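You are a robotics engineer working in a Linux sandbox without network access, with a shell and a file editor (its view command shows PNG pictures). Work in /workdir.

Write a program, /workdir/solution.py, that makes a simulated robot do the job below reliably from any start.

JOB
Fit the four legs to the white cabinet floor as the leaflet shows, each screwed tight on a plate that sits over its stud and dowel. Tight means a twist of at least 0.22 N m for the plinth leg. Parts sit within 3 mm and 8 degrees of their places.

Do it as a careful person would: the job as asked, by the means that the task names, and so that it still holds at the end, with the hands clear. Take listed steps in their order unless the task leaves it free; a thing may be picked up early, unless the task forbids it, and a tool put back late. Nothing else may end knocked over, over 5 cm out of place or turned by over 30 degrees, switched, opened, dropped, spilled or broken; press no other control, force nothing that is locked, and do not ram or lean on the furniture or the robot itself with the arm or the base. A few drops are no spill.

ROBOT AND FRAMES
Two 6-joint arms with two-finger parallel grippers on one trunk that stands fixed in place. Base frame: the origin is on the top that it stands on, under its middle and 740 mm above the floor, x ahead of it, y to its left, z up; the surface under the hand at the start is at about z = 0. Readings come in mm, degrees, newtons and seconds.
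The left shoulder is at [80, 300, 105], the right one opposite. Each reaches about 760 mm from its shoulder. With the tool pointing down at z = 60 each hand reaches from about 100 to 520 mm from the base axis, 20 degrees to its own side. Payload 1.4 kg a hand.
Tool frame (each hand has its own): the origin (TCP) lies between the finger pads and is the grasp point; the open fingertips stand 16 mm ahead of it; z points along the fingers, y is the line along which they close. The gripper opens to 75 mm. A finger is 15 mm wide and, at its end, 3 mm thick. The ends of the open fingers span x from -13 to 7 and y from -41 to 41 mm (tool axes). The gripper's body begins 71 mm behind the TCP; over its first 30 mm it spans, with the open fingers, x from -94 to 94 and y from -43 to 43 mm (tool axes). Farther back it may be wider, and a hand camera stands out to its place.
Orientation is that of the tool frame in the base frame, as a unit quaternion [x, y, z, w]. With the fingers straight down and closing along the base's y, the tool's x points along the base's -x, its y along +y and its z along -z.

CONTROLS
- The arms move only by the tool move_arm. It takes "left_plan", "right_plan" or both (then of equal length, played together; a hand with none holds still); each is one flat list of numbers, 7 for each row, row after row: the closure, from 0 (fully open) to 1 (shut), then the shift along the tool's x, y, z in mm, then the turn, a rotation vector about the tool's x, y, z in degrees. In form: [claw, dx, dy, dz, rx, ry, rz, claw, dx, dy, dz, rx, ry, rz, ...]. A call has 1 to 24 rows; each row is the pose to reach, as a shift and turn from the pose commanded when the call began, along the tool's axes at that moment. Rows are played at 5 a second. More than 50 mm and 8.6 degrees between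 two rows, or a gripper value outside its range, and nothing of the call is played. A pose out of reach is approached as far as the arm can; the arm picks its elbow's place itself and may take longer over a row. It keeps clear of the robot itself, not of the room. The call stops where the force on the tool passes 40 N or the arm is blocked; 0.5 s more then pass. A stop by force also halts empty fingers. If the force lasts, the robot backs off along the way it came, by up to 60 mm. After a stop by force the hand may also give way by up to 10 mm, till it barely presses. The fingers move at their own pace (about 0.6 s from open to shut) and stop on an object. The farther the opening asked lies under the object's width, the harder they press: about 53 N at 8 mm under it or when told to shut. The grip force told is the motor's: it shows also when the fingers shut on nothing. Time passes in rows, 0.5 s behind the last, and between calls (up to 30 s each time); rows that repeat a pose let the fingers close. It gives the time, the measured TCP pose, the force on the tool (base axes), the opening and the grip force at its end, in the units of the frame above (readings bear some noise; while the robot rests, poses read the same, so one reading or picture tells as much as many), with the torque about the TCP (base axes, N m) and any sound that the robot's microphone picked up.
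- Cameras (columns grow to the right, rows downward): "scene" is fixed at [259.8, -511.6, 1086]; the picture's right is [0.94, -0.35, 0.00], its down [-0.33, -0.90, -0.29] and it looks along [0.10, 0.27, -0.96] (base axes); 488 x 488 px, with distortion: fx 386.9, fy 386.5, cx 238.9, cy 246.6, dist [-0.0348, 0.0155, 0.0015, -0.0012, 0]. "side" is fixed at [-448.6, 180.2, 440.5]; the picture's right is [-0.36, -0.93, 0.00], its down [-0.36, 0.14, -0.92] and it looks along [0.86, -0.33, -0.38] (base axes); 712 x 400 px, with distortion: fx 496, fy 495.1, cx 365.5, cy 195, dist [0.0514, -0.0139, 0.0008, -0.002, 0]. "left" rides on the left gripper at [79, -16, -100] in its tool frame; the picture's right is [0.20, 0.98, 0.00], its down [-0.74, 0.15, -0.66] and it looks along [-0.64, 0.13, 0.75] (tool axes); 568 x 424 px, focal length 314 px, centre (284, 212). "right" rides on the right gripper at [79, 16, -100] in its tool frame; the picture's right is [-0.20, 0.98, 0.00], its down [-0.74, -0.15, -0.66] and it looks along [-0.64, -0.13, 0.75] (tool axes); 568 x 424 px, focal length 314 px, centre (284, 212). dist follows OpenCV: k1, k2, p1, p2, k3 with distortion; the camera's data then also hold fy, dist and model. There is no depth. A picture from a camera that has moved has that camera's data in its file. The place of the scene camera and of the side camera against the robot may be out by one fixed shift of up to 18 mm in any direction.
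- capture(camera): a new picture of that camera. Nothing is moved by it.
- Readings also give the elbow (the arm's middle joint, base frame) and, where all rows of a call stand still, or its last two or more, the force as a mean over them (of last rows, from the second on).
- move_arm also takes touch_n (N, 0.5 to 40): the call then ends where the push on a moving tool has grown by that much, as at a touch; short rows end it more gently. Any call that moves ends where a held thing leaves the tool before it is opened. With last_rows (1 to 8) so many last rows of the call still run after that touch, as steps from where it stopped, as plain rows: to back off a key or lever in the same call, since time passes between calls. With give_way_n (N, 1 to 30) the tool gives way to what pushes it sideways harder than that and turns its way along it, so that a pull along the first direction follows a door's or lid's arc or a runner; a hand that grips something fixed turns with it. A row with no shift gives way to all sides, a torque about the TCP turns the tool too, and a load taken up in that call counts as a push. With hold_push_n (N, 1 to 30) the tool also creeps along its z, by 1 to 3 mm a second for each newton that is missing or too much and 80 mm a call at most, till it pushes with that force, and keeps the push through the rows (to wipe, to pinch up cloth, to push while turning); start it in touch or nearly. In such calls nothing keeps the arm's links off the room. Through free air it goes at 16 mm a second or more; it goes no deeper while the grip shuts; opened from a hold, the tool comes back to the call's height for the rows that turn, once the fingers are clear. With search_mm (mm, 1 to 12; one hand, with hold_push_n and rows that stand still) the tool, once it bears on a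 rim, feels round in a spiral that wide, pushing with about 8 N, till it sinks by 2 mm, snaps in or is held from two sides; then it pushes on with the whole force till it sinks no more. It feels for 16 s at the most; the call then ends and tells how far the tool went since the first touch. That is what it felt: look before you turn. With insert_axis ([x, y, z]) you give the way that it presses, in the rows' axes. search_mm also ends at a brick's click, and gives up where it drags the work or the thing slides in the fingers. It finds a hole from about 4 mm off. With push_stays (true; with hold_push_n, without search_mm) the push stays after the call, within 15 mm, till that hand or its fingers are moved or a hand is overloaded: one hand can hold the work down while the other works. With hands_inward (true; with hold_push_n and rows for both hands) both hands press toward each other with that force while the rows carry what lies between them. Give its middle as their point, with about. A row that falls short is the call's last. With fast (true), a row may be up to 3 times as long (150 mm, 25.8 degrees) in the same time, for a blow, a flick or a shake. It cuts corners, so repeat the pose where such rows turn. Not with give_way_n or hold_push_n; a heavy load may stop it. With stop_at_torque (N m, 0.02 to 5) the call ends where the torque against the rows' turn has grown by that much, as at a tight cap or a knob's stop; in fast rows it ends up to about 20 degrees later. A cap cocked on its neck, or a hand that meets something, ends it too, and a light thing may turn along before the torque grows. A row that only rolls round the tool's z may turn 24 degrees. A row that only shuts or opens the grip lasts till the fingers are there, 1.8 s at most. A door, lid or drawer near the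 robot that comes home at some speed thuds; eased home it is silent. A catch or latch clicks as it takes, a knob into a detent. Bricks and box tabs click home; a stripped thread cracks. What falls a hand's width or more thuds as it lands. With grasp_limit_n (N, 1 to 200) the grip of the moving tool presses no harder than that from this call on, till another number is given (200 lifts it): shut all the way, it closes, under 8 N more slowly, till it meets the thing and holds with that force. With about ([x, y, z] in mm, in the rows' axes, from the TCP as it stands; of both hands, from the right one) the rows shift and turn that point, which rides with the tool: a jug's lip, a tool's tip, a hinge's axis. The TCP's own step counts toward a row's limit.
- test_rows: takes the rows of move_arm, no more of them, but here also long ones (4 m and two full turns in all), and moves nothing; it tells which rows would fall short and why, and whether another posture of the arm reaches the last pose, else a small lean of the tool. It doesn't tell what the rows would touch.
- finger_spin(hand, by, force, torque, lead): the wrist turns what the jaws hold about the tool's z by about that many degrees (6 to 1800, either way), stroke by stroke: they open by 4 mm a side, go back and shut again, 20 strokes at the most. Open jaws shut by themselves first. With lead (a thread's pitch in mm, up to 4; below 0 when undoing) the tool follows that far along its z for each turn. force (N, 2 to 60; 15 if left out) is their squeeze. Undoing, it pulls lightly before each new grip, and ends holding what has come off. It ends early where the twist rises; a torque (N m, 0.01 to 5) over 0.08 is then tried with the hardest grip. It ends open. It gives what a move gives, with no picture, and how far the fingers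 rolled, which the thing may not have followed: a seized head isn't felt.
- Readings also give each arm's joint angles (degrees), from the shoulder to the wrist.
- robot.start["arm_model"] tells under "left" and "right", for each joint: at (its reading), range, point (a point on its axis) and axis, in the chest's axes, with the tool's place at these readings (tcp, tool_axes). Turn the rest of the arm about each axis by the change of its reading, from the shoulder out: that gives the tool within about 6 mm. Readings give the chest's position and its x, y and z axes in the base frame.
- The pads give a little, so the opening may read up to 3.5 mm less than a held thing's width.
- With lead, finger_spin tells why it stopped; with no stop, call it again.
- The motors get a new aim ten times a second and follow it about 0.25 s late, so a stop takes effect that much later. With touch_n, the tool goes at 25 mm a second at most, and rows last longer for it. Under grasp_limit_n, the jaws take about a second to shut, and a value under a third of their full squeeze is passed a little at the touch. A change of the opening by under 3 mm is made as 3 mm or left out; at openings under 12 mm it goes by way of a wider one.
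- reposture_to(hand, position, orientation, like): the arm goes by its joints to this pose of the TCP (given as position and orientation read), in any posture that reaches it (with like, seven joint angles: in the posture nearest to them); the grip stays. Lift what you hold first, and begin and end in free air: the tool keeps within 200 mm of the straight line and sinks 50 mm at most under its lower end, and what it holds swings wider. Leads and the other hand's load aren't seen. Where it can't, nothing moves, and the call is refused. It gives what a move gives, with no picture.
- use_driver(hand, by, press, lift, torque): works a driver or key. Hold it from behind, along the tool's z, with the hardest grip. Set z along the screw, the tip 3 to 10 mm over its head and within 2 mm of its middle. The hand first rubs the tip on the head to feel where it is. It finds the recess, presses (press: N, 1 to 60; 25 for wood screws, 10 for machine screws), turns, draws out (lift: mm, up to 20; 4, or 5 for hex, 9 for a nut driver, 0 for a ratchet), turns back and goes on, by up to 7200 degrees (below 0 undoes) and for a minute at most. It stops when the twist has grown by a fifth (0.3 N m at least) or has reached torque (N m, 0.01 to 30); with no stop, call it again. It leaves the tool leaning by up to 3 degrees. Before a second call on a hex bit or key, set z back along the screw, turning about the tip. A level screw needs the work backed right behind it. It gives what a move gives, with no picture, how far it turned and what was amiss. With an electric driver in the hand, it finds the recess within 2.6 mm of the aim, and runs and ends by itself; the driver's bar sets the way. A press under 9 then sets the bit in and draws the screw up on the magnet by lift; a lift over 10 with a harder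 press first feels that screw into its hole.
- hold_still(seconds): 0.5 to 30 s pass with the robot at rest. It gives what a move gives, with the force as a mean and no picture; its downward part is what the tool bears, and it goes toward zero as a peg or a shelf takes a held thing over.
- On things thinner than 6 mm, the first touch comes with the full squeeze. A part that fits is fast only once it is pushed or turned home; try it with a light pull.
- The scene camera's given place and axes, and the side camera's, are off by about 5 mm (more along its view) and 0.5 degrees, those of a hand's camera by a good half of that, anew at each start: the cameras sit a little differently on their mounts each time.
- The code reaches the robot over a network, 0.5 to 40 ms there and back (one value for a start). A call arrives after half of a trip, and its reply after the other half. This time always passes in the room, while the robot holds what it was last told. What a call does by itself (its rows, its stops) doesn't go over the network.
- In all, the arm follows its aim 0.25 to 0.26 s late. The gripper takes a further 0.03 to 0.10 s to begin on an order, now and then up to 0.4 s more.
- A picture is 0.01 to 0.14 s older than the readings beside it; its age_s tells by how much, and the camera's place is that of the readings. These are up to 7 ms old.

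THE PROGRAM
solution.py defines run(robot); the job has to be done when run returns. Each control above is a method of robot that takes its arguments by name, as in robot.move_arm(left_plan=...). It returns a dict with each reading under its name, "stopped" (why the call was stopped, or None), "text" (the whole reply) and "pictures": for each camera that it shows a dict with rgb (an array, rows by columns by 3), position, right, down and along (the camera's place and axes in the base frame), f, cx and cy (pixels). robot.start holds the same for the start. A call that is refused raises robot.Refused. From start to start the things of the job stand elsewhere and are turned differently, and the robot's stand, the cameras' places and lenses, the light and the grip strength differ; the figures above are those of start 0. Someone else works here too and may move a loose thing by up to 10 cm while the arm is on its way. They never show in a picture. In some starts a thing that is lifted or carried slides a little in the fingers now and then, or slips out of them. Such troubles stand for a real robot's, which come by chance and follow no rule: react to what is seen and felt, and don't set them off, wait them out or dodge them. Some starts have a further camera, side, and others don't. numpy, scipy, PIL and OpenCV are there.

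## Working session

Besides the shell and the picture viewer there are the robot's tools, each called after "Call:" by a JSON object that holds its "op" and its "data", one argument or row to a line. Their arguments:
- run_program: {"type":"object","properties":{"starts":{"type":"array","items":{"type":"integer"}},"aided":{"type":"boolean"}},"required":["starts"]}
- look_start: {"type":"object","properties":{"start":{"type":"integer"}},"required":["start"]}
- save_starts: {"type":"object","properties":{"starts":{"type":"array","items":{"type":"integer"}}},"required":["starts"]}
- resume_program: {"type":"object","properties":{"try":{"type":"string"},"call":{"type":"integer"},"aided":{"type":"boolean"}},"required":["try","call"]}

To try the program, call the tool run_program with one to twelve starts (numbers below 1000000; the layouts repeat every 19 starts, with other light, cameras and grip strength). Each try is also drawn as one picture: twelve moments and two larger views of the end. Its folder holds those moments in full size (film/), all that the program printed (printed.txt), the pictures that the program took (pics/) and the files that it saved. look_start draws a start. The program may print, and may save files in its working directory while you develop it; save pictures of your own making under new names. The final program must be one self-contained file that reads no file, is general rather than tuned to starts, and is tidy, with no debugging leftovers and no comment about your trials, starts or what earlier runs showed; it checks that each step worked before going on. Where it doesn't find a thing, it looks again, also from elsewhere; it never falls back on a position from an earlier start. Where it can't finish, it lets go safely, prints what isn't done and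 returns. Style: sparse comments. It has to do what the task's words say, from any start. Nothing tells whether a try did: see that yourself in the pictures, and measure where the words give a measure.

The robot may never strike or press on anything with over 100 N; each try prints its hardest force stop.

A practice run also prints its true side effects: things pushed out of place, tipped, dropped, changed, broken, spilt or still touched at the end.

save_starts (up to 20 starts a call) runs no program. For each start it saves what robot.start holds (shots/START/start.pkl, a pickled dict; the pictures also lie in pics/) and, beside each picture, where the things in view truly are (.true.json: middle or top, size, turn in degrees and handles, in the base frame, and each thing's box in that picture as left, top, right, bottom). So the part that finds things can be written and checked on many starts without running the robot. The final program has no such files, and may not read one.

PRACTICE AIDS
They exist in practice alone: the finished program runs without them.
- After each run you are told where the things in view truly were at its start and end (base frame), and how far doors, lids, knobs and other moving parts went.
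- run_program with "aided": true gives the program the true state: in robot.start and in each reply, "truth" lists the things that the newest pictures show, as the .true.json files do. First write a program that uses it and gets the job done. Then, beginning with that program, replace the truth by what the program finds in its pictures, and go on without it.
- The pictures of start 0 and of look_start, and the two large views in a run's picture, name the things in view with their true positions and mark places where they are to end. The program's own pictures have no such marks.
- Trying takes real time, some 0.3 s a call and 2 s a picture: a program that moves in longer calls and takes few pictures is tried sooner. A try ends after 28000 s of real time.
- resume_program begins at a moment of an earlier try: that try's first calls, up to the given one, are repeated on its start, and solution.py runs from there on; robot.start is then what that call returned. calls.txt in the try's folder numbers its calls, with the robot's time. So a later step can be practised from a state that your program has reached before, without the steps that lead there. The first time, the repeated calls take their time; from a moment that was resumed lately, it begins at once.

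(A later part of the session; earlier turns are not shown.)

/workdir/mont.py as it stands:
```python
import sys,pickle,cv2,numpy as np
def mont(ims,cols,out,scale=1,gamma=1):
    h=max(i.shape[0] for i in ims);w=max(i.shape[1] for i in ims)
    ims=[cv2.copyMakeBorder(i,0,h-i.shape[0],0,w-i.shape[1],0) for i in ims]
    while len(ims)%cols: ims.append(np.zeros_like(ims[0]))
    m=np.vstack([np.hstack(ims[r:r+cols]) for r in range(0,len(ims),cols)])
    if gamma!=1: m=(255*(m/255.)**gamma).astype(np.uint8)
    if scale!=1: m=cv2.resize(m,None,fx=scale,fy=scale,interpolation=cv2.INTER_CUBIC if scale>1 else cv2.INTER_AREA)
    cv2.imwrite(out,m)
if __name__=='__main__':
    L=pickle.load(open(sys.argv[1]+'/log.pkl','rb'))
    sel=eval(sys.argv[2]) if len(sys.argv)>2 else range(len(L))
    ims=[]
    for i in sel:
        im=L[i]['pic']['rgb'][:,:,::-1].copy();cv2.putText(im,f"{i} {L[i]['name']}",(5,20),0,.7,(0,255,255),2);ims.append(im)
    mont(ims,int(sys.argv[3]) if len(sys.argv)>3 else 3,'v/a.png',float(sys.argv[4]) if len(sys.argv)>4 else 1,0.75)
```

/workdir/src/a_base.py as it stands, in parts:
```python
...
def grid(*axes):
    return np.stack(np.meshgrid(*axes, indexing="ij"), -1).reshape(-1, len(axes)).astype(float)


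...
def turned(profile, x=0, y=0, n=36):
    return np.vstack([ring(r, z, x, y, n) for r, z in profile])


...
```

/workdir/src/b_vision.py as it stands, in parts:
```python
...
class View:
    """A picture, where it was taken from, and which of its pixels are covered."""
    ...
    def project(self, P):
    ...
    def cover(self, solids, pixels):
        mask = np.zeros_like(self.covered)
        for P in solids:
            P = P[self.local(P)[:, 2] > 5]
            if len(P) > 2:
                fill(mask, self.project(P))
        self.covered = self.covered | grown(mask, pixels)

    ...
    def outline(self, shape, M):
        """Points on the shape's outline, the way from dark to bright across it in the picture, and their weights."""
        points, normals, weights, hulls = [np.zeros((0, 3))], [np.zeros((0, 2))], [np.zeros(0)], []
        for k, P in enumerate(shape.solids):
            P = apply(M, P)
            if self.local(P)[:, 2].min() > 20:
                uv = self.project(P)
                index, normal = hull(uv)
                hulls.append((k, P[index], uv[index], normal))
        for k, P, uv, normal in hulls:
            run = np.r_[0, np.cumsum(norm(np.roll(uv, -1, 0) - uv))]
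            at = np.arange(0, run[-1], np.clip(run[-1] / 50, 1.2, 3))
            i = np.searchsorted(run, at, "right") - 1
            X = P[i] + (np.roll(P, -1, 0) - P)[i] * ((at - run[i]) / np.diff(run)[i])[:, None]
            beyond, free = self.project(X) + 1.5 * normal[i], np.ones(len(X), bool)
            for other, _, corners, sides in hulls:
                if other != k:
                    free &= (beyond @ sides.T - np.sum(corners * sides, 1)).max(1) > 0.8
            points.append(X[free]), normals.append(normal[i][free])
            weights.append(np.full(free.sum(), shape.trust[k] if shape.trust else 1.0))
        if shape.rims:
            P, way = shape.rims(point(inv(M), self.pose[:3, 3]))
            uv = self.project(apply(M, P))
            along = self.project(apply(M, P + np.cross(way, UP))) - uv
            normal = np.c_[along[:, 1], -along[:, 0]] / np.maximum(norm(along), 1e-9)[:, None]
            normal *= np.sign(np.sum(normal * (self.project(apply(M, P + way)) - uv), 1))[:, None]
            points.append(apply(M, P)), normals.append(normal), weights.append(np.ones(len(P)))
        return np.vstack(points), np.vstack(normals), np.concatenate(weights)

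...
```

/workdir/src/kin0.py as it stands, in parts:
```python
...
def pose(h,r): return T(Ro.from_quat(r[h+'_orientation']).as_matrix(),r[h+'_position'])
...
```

```bash
cd /workdir && sed -i 's/at = np.arange(0, run\[-1\], np.clip/at = np.arange(0, run[-1] - 1e-3, np.clip/' src/b_vision.py && time python3 exp/t_scene.py "range(39)"
```

```text
0 [ 327.  -177.2] 44.7 lf 0.81 [ 96.2 -12.5] -0 8  l0.82!([ 373.4 -482.1],-162) l0.81!([ 475.9 -437.4],-19) l0.81!([ 91.5 103. ],-18) p0.79 p0.78 p0.76 p0.74 l0.69!([322.2 131. ],-177) 
1 [329.5 100.7] -0.1 lf 0.83 [ 66.8 -14.5] -0 4  l0.87!([ 414.4 -218.6],-162) p0.86 p0.75 l0.72!([387.8 560.4],19) 
2 [301.1  79.5] -0.0 lf 0.75 [98.8 -1.1] 0 7  p0.70 p0.70 p0.63 p0.62 l0.60!([183.4 533.2],-18) l0.54!([ 396.8 -243.9],-18) l0.52!([194.1 284.1],-18) 
3 [298.  313.6] -0.2 lf 0.73 [99.2 16.8] 0 8  p0.91 p0.87 p0.85 p0.82 l0.71!([143.6 683.4],-18) l0.64!([457.9 -30.8],-162) l0.62!([115.9 191.5],19) l0.48!([306.5 753.6],-19) 
4 no board
5 [313.3  34.7] 0.1 lf 0.86 [87.4 -3.9] -0 5  l0.80!([ 90.5 -46. ],177) p0.73 p0.70 p0.69 l0.17!([ 364.5 -440.9],154) 
6 [261.8  70.7] 0.3 lf 0.85 [86.6  7.6] 0 5  p0.80 p0.69 l0.68!([ 311.2 -296.4],-162) p0.52 l0.49!([157.8 485.1],-18) 
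7 [303.3  16.1] 0.0 lf 0.83 [95.1 13. ] -0 4  l0.66!([ 202.7 -466.1],165) l0.58!([ 113.5 -464.5],-169) p0.56 l0.40!([381.3 246.1],-163) 
8 [284.4 326.6] 0.4 lf 0.69 [116.    0.7] 0 7  p0.87 p0.84 p0.82 l0.77 l0.76!([474.8 -67.3],-17) p0.73 l0.57!([345.5 556.3],-162) 
9 [302.7  27.6] 0.0 lf 0.77 [97.4  2. ] -1 4  p0.83 p0.76 p0.72 l0.51 
10 [315.9 321.6] 0.0 lf 0.83 [82.1  7.9] -0 7  p0.90 p0.82 p0.81 l0.80!([139.6 617.8],-19) l0.72!([ 292.3 -139.1],-161) p0.71 l0.65!([135.9 167.6],-162) 
11 [285.  327.5] 0.3 lf 0.74 [117.9  -0. ] 1 8  p0.82 p0.81 p0.78 l0.73!([434.9  12.1],-162) p0.72 l0.72!([109.1  85.8],-18) l0.68!([142.  519.8],-18) l0.51!([174.2 621.3],-19) 
12 [301.6 320.2] -0.1 lf 0.82 [100.3  10.1] -0 8  p0.76 p0.72 l0.69!([109.1 605.4],-162) p0.67 l0.61!([ 168.1 -103.4],-18) p0.52!([316.2  88.2],46) l0.45!([236.9 605.8],-176) l0.40!([141.5 141.3],-17) 
13 [ 394.3 -274.8] 44.8 lf 0.85 [113.1   5.7] 0 9  p0.89 p0.81 p0.74 p0.73 l0.69!([ 691.4 -417.3],176) l0.53!([ 499.7 -467. ],-179) l0.41!([60.5 74.2],-162) l0.36!([  82.9 -165.1],-19) p0.30!([1005.3 -383.8],122) 
14 [ 248.8 -305.4] 0.1 lf 0.81 [103.  -14.3] -0 8  p0.83 l0.80!([ 111.  -756.7],-160) p0.78 p0.78 l0.75 p0.73 l0.63!([ 213.8 -536. ],-19) p0.39!([107.1  54.9],-50) 
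15 [ 409.4 -235.6] 45.2 lf 0.66 [ 79.5 -12.6] -0 9  p0.84 p0.82 p0.81 p0.78 l0.72!([128.6  93.8],-161) l0.66!([ 765.3 -468.6],-18) l0.62!([ 628.9 -613.9],-19) l0.47!([352.7  22.1],-20) l0.27!([ 999.9 -349.4],101) 
16 [292.3 314.5] -0.4 lf 0.39 [148.6  17.7] 12 8  p0.85 l0.72!([ 134.1 -150.2],-19) p0.66 p0.65 p0.64 l0.64!([367.9 788.5],-162) l0.54 l0.52!([157.5 682.2],-161) 
17 [303.8  34.1] 0.0 lf 0.82 [96.1 -4.4] -0 4  p0.83 l0.57 p0.56 l0.46!([ 175.3 -142. ],-19) 
18 [ 398.1 -192.3] 45.4 lf 0.76 [108.7  -2.9] -0 9  p0.87 p0.82 p0.78 p0.72 l0.67!([ 733.1 -545.3],-18) l0.64!([ 154.6 -212.3],-161) l0.61!([ 476.4 -541.5],-18) l0.47!([244.7  -8.8],-18) l0.27!([ 992.8 -293.3],175) 
19 [ 329.3 -174.4] 45.2 lf 0.79 [ 90.6 -15.6] 0 9  p0.91 p0.89 p0.89 l0.76!([ 91.2 103.9],-18) l0.75!([ 480.  -433.7],-19) l0.72!([ 378.  -479.5],-162) l0.58!([321.7 135.3],-176) p0.56 l0.19!([ 994.2 -343.2],101) 
20 [311.8  82.9] 0.4 lf 0.66 [88.3 -5.3] -0 4  p0.91 p0.81 l0.60!([367.7 537.2],19) l0.59!([ 399.7 -231.5],-161) 
21 [318.7  85.8] -0.1 lf 0.83 [80.6 -3.5] 0 7  p0.90 p0.87 p0.86 l0.83!([ 411.2 -236.9],-19) l0.72!([205.2 539.3],-18) p0.70 l0.69!([ 282.3 -362.9],-162) 
22 [316.7 351.1] 0.4 lf 0.74 [ 80.6 -24.8] 0 7  p0.84 p0.83 p0.82 p0.77 l0.75!([159.3 718.6],-18) l0.52!([319.3 792.1],-18) l0.46!([478.4   6. ],-162) 
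23 [309.5  23.2] 0.1 lf 0.73 [92.4  8.7] -1 8  l0.77!([308.5 501.7],-90) p0.70 p0.64 l0.56!([ 527.4 -511.3],-162) p0.44!([ 213.3 -470.9],40) l0.37!([225.9 459. ],-158) l0.24!([ -73.4 -107.9],-24) p0.24!([ 365. -214.],-84) 
24 [302.5  42. ] 0.3 lf 0.87 [ 95.8 -14.8] -0 5  l0.71!([ 78.4 -40.1],178) p0.69 l0.61!([ 360.6 -437.8],-18) p0.56 p0.54!([ 225.5 -234.2],-37) 
25 [263.8  55.6] 0.1 lf 0.80 [84.3 27.1] -0 6  p0.63 l0.56!([163.6 471.3],-19) p0.47 p0.43 l0.26!([190.8 371.6],-161) p0.25!([ 321.9 -320.6],-71) 
26 no board
27 [306.8 324.7] -0.3 lf 0.80 [94.9  5.8] -1 8  l0.83 p0.82 p0.80 p0.79 p0.77 l0.70!([ 212.2 -162.1],-162) l0.65!([492.  -67.5],-18) l0.48!([374.8 546.8],-162) 
28 [307.4  12.5] 0.1 lf 0.63 [93.9 13. ] -1 5  p0.68 p0.66 p0.66 l0.45 l0.22!([ 529.6 -401.4],-97) 
29 [298.9 339.6] -0.1 lf 0.77 [103.   -8.4] -0 8  p0.80 p0.80 l0.80!([ 273.6 -116.3],-161) p0.78 l0.71!([123.9 637.2],-19) l0.67!([331.3 781.8],-179) p0.67 l0.49!([118.5 187.5],-162) 
30 [321.1 328.5] 0.6 lf 0.78 [75.6 -0.1] 1 9  p0.90 p0.90 p0.89 p0.85 l0.81!([476.1  10. ],-161) l0.79!([145.8  82.6],-18) l0.69!([201.2 624.6],-18) l0.65!([176.6 519.4],-18) l0.25!([ -64.2 -156.7],-29) 
31 [318.1 310. ] -0.2 lf 0.73 [78.5 17.3] 0 8  p0.86 p0.84 p0.82 p0.79 l0.61!([250.7 600. ],-177) l0.60!([ 182.6 -115.6],-18) l0.57!([158.9 143.8],-19) l0.55!([124.7 596. ],-161) 
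32 [ 407.9 -248.5] 45.2 lf 0.82 [86.8 -5.8] 0 9  p0.90 l0.80!([  87.6 -146.4],-18) p0.79 p0.77 l0.68!([ 514.1 -438.4],-179) l0.59!([ 704.3 -387.9],177) p0.49 l0.32!([72.7 97.2],-161) l0.25!([1016.9 -342.6],32) 
33 [ 248.9 -315.7] 0.3 lf 0.67 [103.8  -6.1] -0 9  p0.86 p0.84 p0.80 p0.78 l0.65!([ 113.1 -767.9],-161) l0.59 l0.49!([ 214.7 -546.6],-19) p0.42!([111.9  42.8],-46) p0.17!([ 214.9 -510.2],60) 
34 [ 396.3 -249. ] 45.1 lf 0.72 [ 96.9 -14.1] 0 8  p0.78 p0.74 l0.73!([112.2  82.8],-162) p0.71 p0.67 l0.52!([339.4  10.2],-18) l0.51!([ 753.5 -482.4],-18) l0.43!([ 618.1 -629.8],-19) 
35 [311.7 322.6] -0.4 lf 0.73 [91.2  8.4] -0 9  l0.83!([ 153.2 -137.9],-19) p0.76 p0.71 p0.71 l0.69!([178.5 689. ],-162) p0.67 l0.63 l0.63!([385.9 794.9],-162) p0.30!([ 660.7 -177.8],65) 
36 [305.7  23.3] -0.5 lf 0.76 [91.1  9.8] -1 7  p0.90 p0.83 p0.55 l0.50!([ 172.8 -150.8],-19) l0.48 l0.39!([317.5 351.3],176) l0.23!([ 640.2 -487.4],-179) 
37 [ 423.3 -190.9] 45.4 lf 0.82 [87.6 11.9] -0 8  p0.85 p0.85 p0.80 p0.75 l0.69!([ 176.8 -209. ],-161) l0.64!([ 501.1 -541.3],-19) l0.64!([ 759.9 -545.1],-17) l0.55!([266.6  -5.5],-18) 
38 [ 339.1 -198.3] 44.9 lf 0.69 [106.2   6.1] 1 8  l0.89!([ 486.4 -454.8],-19) p0.84 p0.83 l0.83!([102.2  79.6],-19) p0.80 p0.79 l0.77!([330.2 108. ],-176) l0.74!([ 385.1 -499.9],-162) 
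real	1m11.321s
user	1m10.356s
sys	0m2.378s
```

View /workdir/start0/pics/000_scene.png

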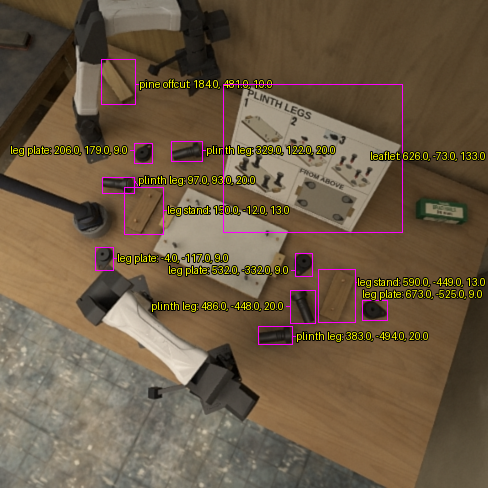

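View /workdir/v/a.png

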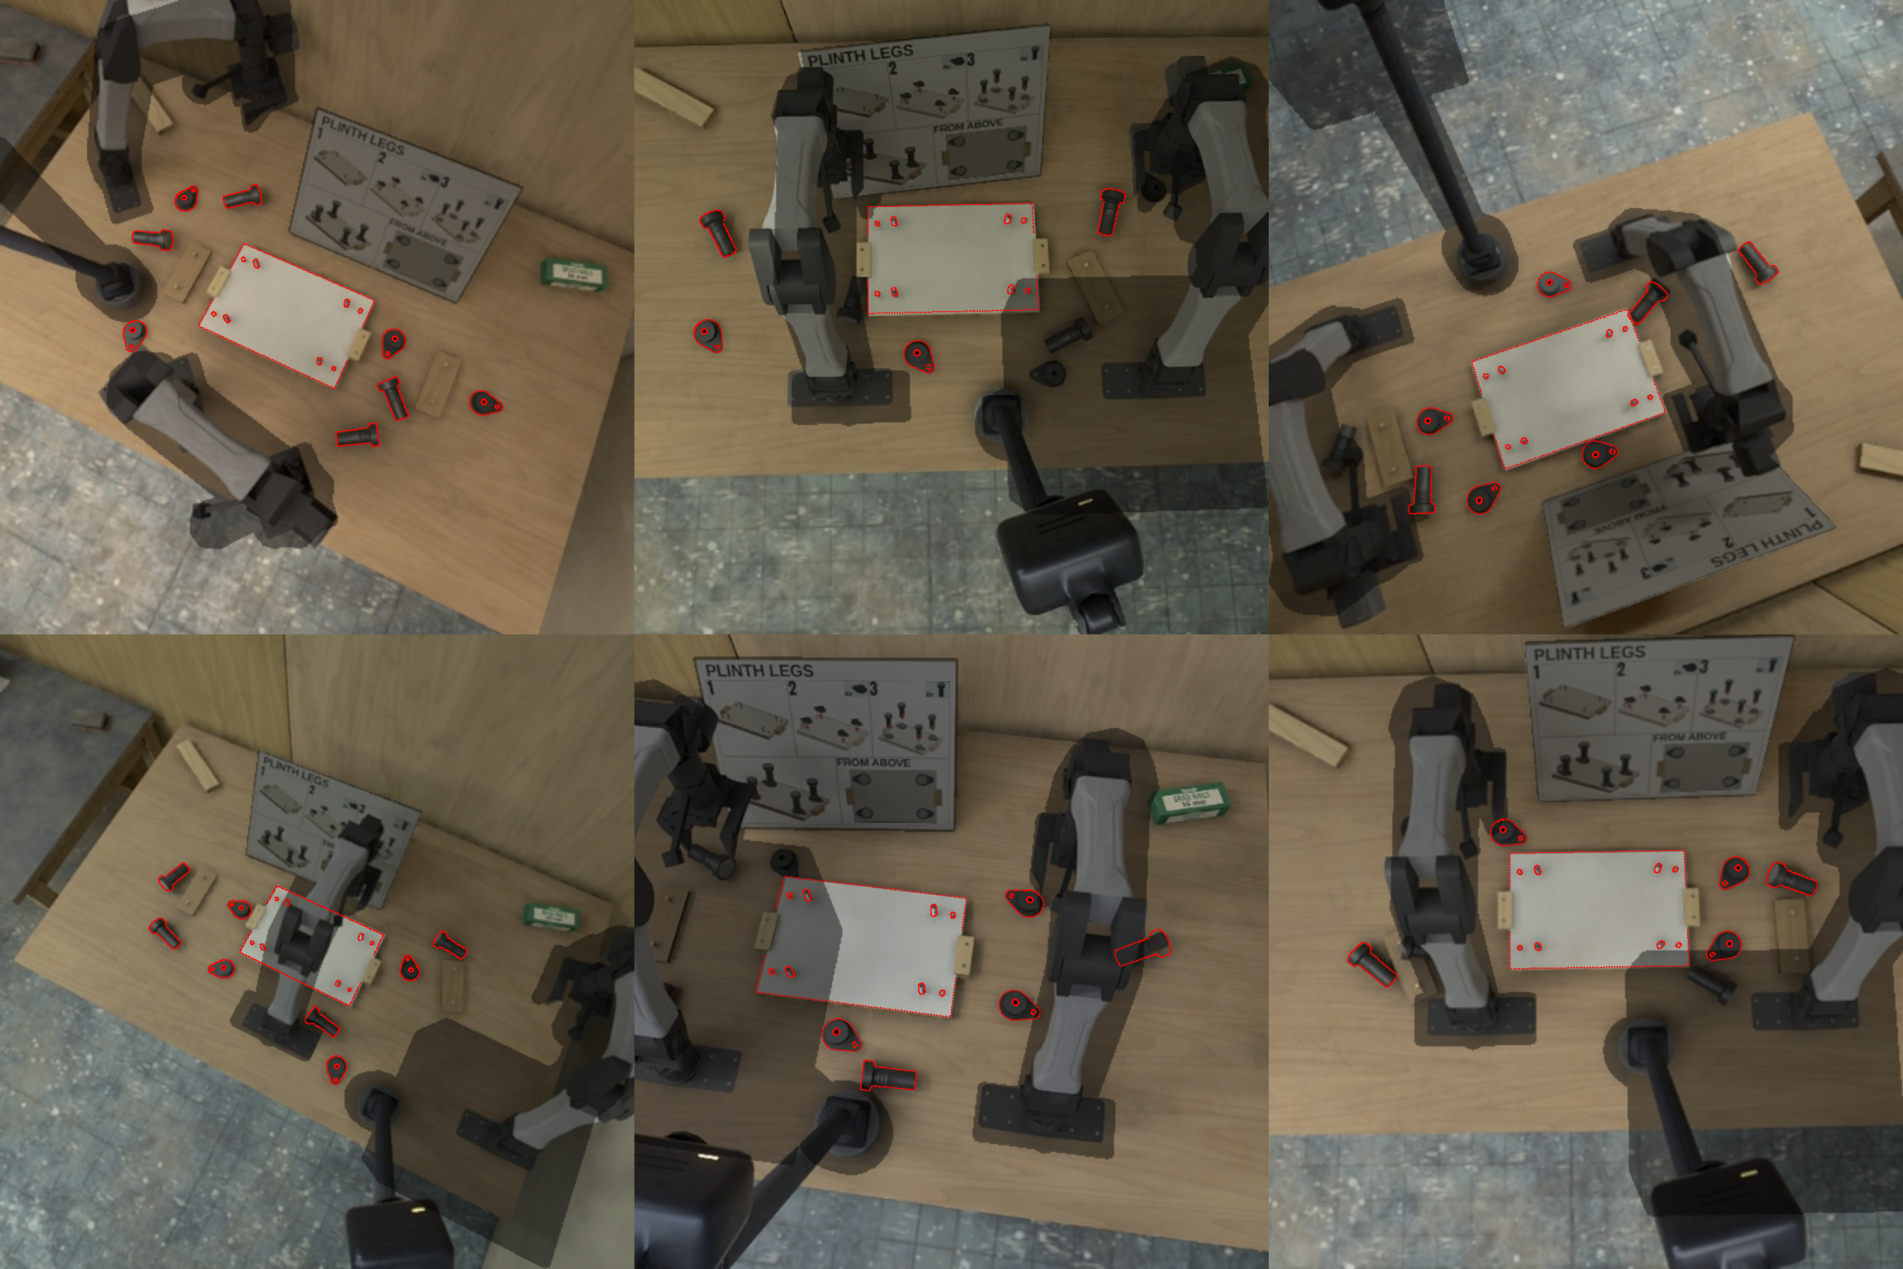

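```bash
cd /workdir && cat > exp/post.py <<'E'
import sys,pickle,json,time;sys.path.insert(0,'.')
exec(open('src/a_base.py').read()+open('src/b_vision.py').read())
from mont import mont
from scipy.optimize import least_squares
V={i:View(pickle.load(open(f'shots/{i}/start.pkl','rb'))['pictures']['scene']) for i in (1,3,5,6)}
obs={1:(1086-634,502),3:(421,1210-634),5:(708-634,1157-634),6:(1748-1269,1174-634)}
r=least_squares(lambda X:np.concatenate([V[i].project(X[None])[0]-np.array(obs[i])/1.3 for i in obs]),[0,0,600.]);print(r.x,r.fun)
def ball(c,r): return c+r*np.r_[turned([(.7,-.7),(1,0),(.7,.7)],n=8),[(0,0,1),(0,0,-1)]]
ims=[]
for i in range(19):
    s=pickle.load(open(f'shots/{i}/start.pkl','rb'));v=View(s['pictures']['scene']);print(i,v.pose[:3,3])
    v.cover([turned([(45,0),(45,60)]),turned([(25,60),(25,500)]),grid((-55,30),(-65,65),(500,600))],0)
    im=s['pictures']['scene']['rgb'][:,:,::-1].copy();im[v.covered>0,2]=200;ims.append(im)
mont(ims,5,'v/a.png',.75,.8)
E
python3 exp/post.py
```

```text
[-80.85026773 -10.40158668 641.20236555] [ 15.22779707  -0.35833903   3.40648864 -11.70068167  -2.799001
   7.46455863 -10.43441586  -1.71010063]
0 [ 259.8 -511.6 1086. ]
1 [ -29.5  121.8 1156.3]
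2 [ 414.8   65.2 1134.8]
3 [ -27.2  156.4 1176.3]
4 [-130.4   71.6 1212.9]
5 [ -79.6 -159.6 1060.4]
6 [  24.2  108.2 1125.4]
7 [ -56.3 -187.9 1115.6]
8 [-232.2  254.3 1148. ]
9 [ 449.2   78.5 1425.9]
10 [ -92.   547.8 1500.8]
11 [  25.2  334.2 1199.8]
12 [ -80.9  494.7 1129.4]
13 [ 238.2 -331.3 1136.3]
14 [ -61.2 -403.2 1175.2]
15 [ 257.4 -329.6 1176.2]
16 [ 617.3  519.3 1507.7]
17 [ -68.  -273.7 1089.8]
18 [ 286.3 -481.6 1185.9]
```

View /workdir/v/a.png

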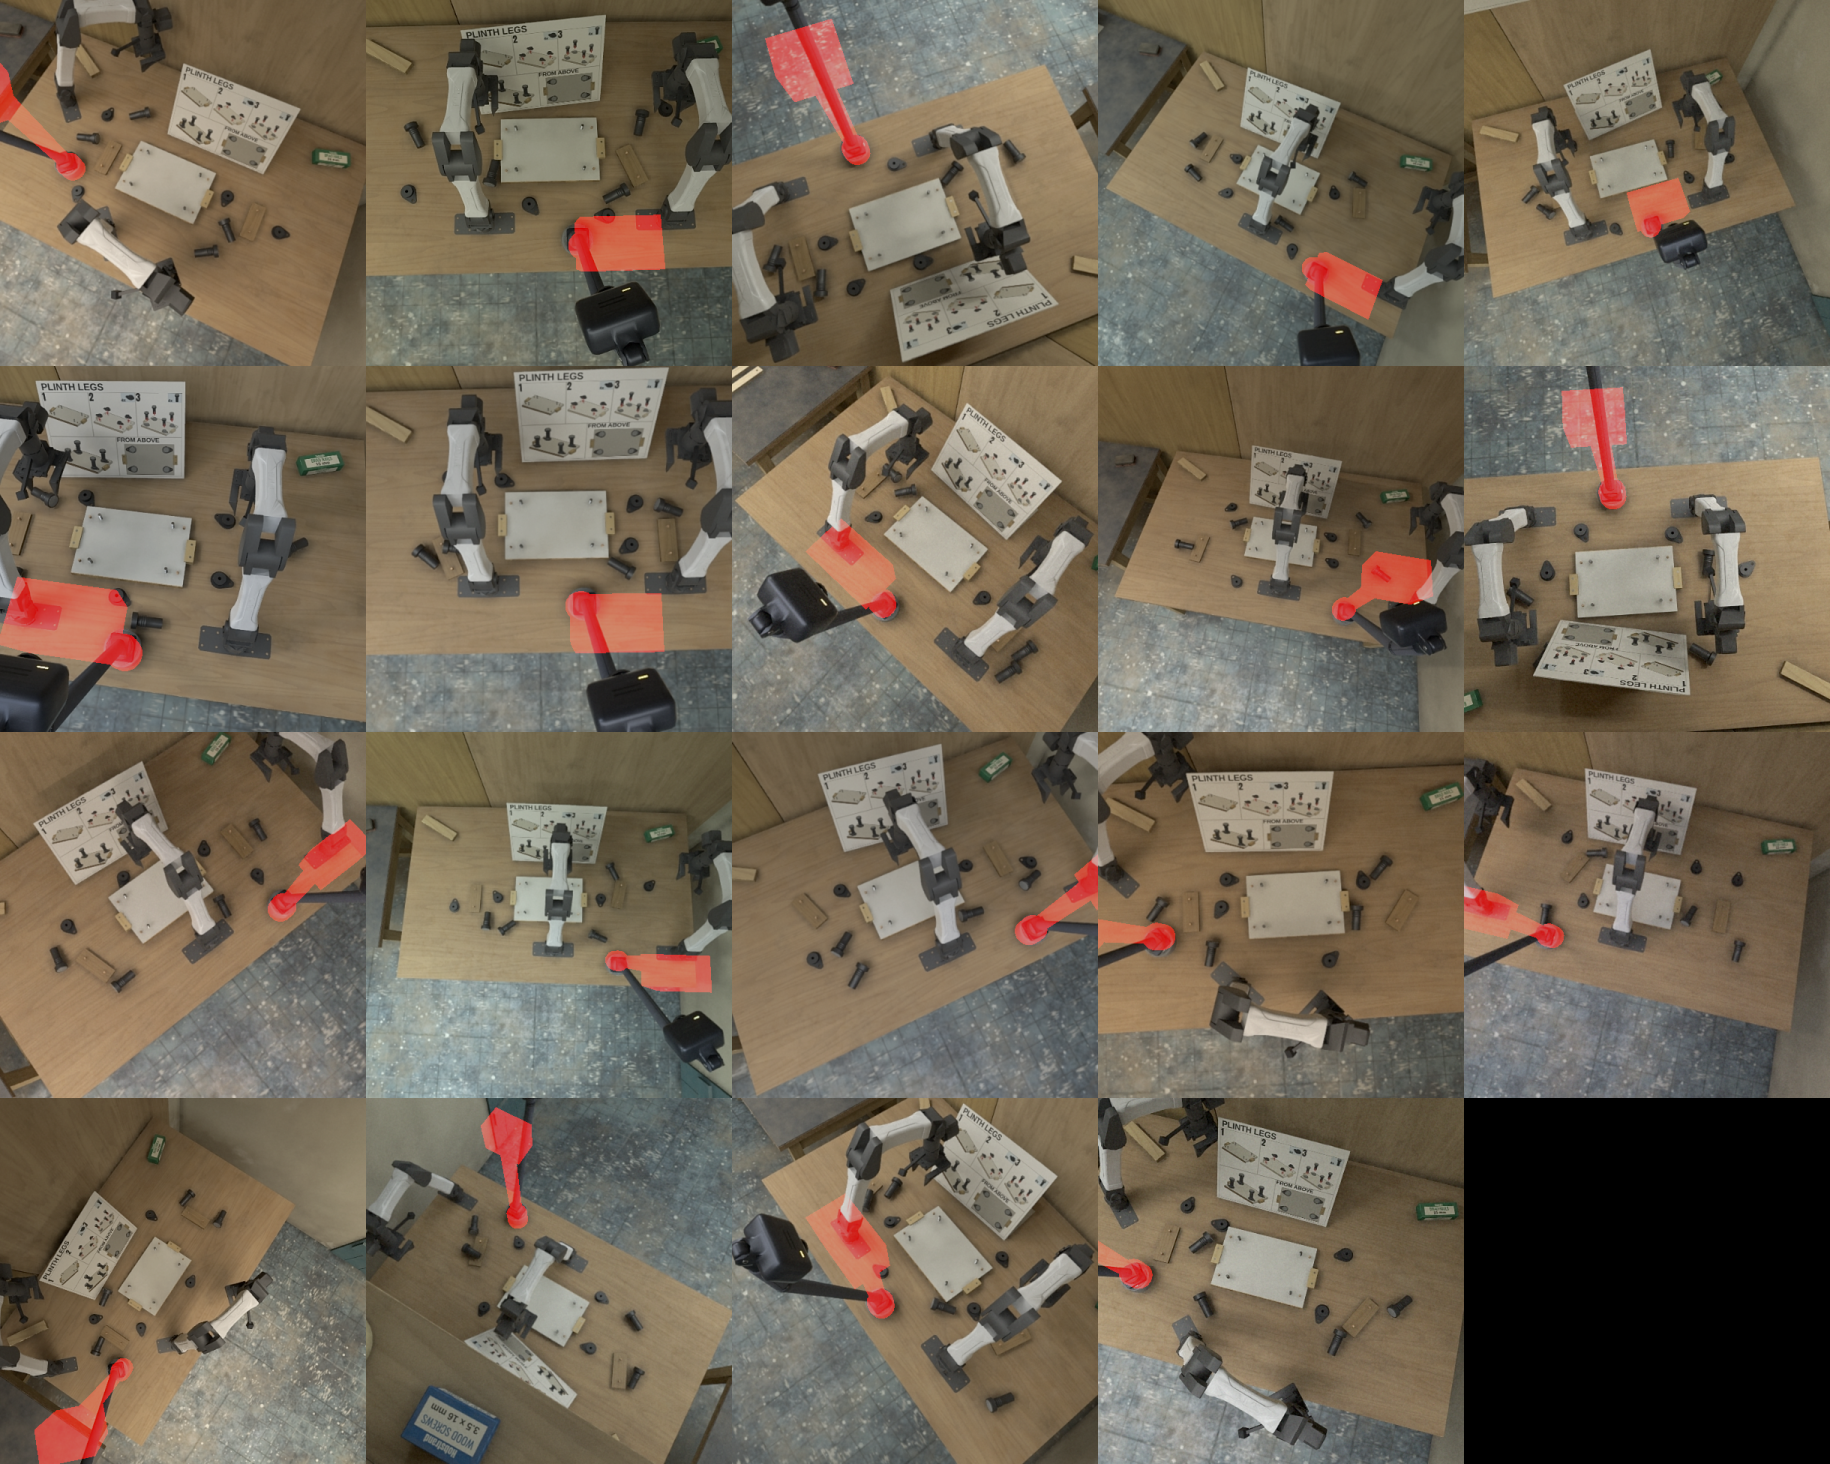

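```bash
cd /workdir && cat exp/fg2.py; echo ------; cat exp/ba3.py; echo -----; cat exp/e2.py; echo ----; cat exp/e3.py; python3 mont.py runs/003_start28 "[0,4,5,8,9,21]" 3 1
```

```text
from vis0 import *
from scipy.optimize import least_squares
CAM={'left':T(np.array([[.2023,-.7386,-.6431],[.9793,.1525,.133],[0,-.6567,.7541]]),[78.68,-16.33,-100.15]),'right':T(np.array([[-.2023,-.7386,-.6431],[.9793,-.1525,-.133],[0,-.6567,.7541]]),[78.68,16.33,-100.15])}
G=dict(xa=5,xb=-5.5,zt=15.3,tt=2.3,zk=-12.3,tk=7.6,xk=-27.5,tb=25.3,xf=-55,gy=37.5)
def model(g):
    out=[]
    for s in (-1,1):
        y=g['gy'];lv=[[(g['xa'],y,g['zt']),(g['xa'],y+g['tt'],g['zt']),(g['xb'],y,g['zt']),(g['xb'],y+g['tt'],g['zt'])],[(g['xa'],y,g['zk']),(g['xa'],y+g['tk'],g['zk']),(g['xk'],y,g['zk'])],[(g['xa'],y,-52),(g['xa'],y+g['tb'],-52),(g['xf'],y,-52)]]
        out+=[np.array(lv[0]+lv[1])*[1,s,1],np.array(lv[1]+lv[2])*[1,s,1]]
    return out
def corr(p,M,g,R):
    B=p['rgb'][:,:,0].astype(np.float32);out=[];HH=[hull(proj(p,ap(M,P))) for P in model(g)]
    for k,H in enumerate(HH):
        uv,n=contour(H,2 if k%2==0 else 4);ok=(sd(HH[k^1],uv)>1)&(uv[:,1]<265)
        x,ok=search(B,uv[ok],n[ok],R,15);out.append(x[ok])
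    return out
def res(p,M,g,C): return np.concatenate([sd(hull(proj(p,ap(M,P))),x) for P,x in zip(model(g),C)])
E=[]
for i in range(39):
    s=pickle.load(open(f'shots/{i}/start.pkl','rb'))
    for h in CAM: E.append(dict(p=s['pictures'][h],h=h,t=np.zeros(3),i=i))
Mo=lambda e,t:inv(T(np.eye(3),t)@CAM[e['h']])
names=['xa','xb','zt','tt','zk','tk','xk','tb','xf'];g=dict(G)
for R in (14,8,4,2,2,2,2):
    S=np.eye(len(names))*1;b=np.array([g[n]-G[n] for n in names],float)
    for e in E:
        C=corr(e['p'],Mo(e,e['t']),g,R);e['n']=sum(map(len,C))
        s=least_squares(lambda t:np.r_[res(e['p'],Mo(e,t),g,C),t*.3],e['t'],loss='cauchy',f_scale=R/5);e['t']=s.x;e['q']=np.median(np.abs(s.fun))
        if R>4: continue
        r=res(e['p'],Mo(e,e['t']),g,C);w=1/np.sqrt(1+(r/.4)**2);J=[(res(e['p'],Mo(e,e['t']+.01*np.eye(3)[k]),g,C)-r)/.01 for k in range(3)]+[(res(e['p'],Mo(e,e['t']),{**g,n:g[n]+.01},C)-r)/.01 for n in names]
        J=np.array(J).T*w[:,None];r=r*w;A=J[:,:3].T@J[:,:3]+np.eye(3)*.3;B=J[:,:3].T@J[:,3:];Ai=np.linalg.inv(A)
        S+=J[:,3:].T@J[:,3:]-B.T@Ai@B;b+=J[:,3:].T@r-B.T@Ai@(J[:,:3].T@r+.3*e['t'])
    if R<=4:
        for n,v in zip(names,-np.linalg.solve(S,b)): g[n]+=v
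    print({k:round(float(v),2) for k,v in g.items()})
for h in CAM:
    t=np.array([e['t'] for e in E if e['h']==h]);print(h,t.mean(0),t.std(0),np.abs(t).max(0))
print([(e['i'],e['h'],e['t'].round(1).tolist()) for e in E if e['i'] in (9,28)]);print(np.array([e['q'] for e in E]),min(e['n'] for e in E))
------
from vis0 import *
from scipy.optimize import least_squares
L=pickle.load(open('runs/003_start28/log.pkl','rb'))
def plate(g): return [np.vstack([rev([(g['R'],0),(g['R'],g['t'])]),rev([(g['r'],0),(g['r'],g['t'])],34)]),rev([(g['b'],g['t']),(g['b'],g['h'])])],[(ring(g['hr'],g['h']),1),(ring(g['dr'],g['t'],34),-1),(ring(g['dr'],0,34),-1)]
def leg(g): return [rev([(g['r']-g['c0'],0),(g['r'],g['c0']),(g['r'],g['z0'])]),rev([(g['r'],g['z0']),(g['R'],g['z1']),(g['R'],g['z2']),(g['R2'],g['z3'])]),rev([(g['rr'],g['za']),(g['rr'],g['zb'])])],[]
def corr(e,M,model,R):
    p=e['pic'];B=p['rgb'][:,:,0].astype(np.float32);m=fmask('left');out=[];Ps,Hs=model
    HH=[hull(proj(p,ap(M,P))) for P in Ps]
    for k,H in enumerate(HH):
        if k==2: continue
        uv,n=contour(H,2);ok=samp(m,uv)==0
        for j,G in enumerate(HH):
            if j!=k: ok&=sd(G,uv)>1.5
        if not ok.any(): continue
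        x,ok=search(B,uv[ok],n[ok],R,15);out.append((k,x[ok]))
    HH=[hull(proj(p,ap(M,P))) for P,s in Hs]
    for k,H in enumerate(HH):
        uv,n=contour(H,1.5);ok=np.ones(len(uv),bool)
        if k>0: ok=sd(HH[3-k],uv)<-.5
        if not ok.any(): continue
        x,ok=search(B*Hs[k][1],uv[ok],n[ok],min(R,3),8);out.append((len(Ps)+k,x[ok]))
    return out
def res(e,M,model,C):
    P=model[0]+[h[0] for h in model[1]];return np.concatenate([sd(hull(proj(e['pic'],ap(M,P[k]))),x) for k,x in C])
def run(fn,g,names,views,M0):
    Es=[L[i] for i in views];Ms=[inv(cam_pose(e['pic']))@M0 for e in Es]
    for R in (14,10,6,3,2,2,2):
        Cs=[corr(e,M,fn(g),R) for e,M in zip(Es,Ms)];nn=names if R<5 else []
        def un(x):
            h=dict(g);h.update({n:g[n]+v for n,v in zip(nn,x[6*len(Es):])});return h,[twist(M,x[6*i:6*i+6]) for i,M in enumerate(Ms)]
        def f(x):
            h,N=un(x);mo=fn(h);return np.concatenate([res(e,M,mo,C) for e,M,C in zip(Es,N,Cs)]+[x*(1 if R>5 else .3)])
        s=least_squares(f,np.zeros(6*len(Es)+len(nn)),loss='cauchy',f_scale=R/5,max_nfev=12);g,Ms=un(s.x)
    print({k:round(float(v),2) for k,v in g.items()},np.median(np.abs(s.fun)))
    ims=[]
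    for e,M in zip(Es,Ms):
        W=cam_pose(e['pic'])@M;print(W[:3,3],W[:3,2])
        im=cv2.resize((255*(e['pic']['rgb'][:,:,::-1]/255.)**.6).astype(np.uint8),None,fx=3,fy=3,interpolation=cv2.INTER_CUBIC);mo=fn(g)
        for P in mo[0]+[h[0] for h in mo[1]]:
            for u in contour(hull(proj(e['pic'],ap(M,P))),3)[0]: cv2.circle(im,tuple(((u*3+1)*16).astype(int)),10,(0,0,255),-1,cv2.LINE_AA,4)
        c=(proj(e['pic'],ap(M,np.vstack(mo[0]))).min(0)+proj(e['pic'],ap(M,np.vstack(mo[0]))).max(0))*1.5;x,y=c.astype(int);ims.append(im[max(0,y-260):y+260,x-280:x+280])
    return ims
a=run(plate,dict(R=26,r=11,t=4,b=19,h=18,hr=5.5,dr=4.8),['R','r','t','b','h','hr','dr'],[4,5,6,7],T(Rz(125*D),[286+9.5*.574,444-9.5*.819,0]))
Rl=Rz(165*D)@Ry(82*D)
b=run(leg,dict(r=16,c0=1,z0=64,z1=68,z2=82,z3=85,R=24,R2=21,rr=17.5,za=46,zb=60),['r','z0','z1','z2','R','R2'],[8,9,10,11],T(Rl,np.array([260,310,20])-Rl[:,2]*42.5))
mont([a[1],a[2],a[3],b[1],b[2],b[3]],3,'v/a.png')
-----
def run(robot):
    rng=np.random.default_rng(1)
    arms=[Arm(robot,'left'),Arm(robot,'right')]
    for a in arms:
        sg=1 if a.h=='left' else -1
        k=0
        while k<22:
            p=np.array([rng.uniform(220,340),rng.uniform(-60,170)*sg+20,rng.uniform(85,190)])
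            az=math.atan2(p[1]-BASE[a.h][1],p[0]-60)/D
            M=T(Rz(az*D)@Ry((180-rng.uniform(-20,35))*D)@Rx(rng.uniform(-25,25)*D)@Rz(rng.uniform(-110,110)*D),p)
            q=ik(a.h,M)
            if q is None or (np.abs(q[3])>84*D): continue
            c=M@np.array([79,-16*sg,-100,1]);d=M[:3,:3]@np.array([-.64,.13*sg,.75])
            d2=d-0.3*M[:3,:3]@np.array([-.74,.15*sg,-.66])
            hit=c[:3]-d2*c[2]/d2[2]
            if d2[2]>-.5 or abs(hit[0]-300)>130 or abs(hit[1]-30)>190: continue
            if (M@np.array([-94,0,-70,1]))[0]>430: continue
            a.joint(q,hold=1);a.shot('cal');k+=1
        q=ik(a.h,a.cmd);a.joint(down([300,300*sg,170]))
    dump()
----
def run(robot):
    L=Arm(robot,'left');R=Arm(robot,'right')
    for a,sg in ((L,1),(R,-1)):
        a.joint(down([270,30+sg*60,75],-sg*70),hold=1)
        for c in (0,.3,.55,.8,1):
            a.claw=c;a.rows([a.cmd]*5);a.shot('c%.2f'%c);print(c,a.last[a.h+'_opening'],a.last[a.h+'_grasp_force'])
        a.claw=0
        M=a.cmd.copy()
        for ax in range(3):
            out=[]
            for k in list(range(1,7))+list(range(5,-3,-1)):
                N=M.copy();N[ax,3]+=k*.7;a.rows([N]);out.append(a.last[a.h+'_position'][ax]-M[ax,3])
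            print(a.h,ax,np.array(out))
        for t in range(3):
            a.last=robot.hold_still(seconds=1);print(a.err())
        a.joint(down([300,300*sg,170]))
    dump()
```

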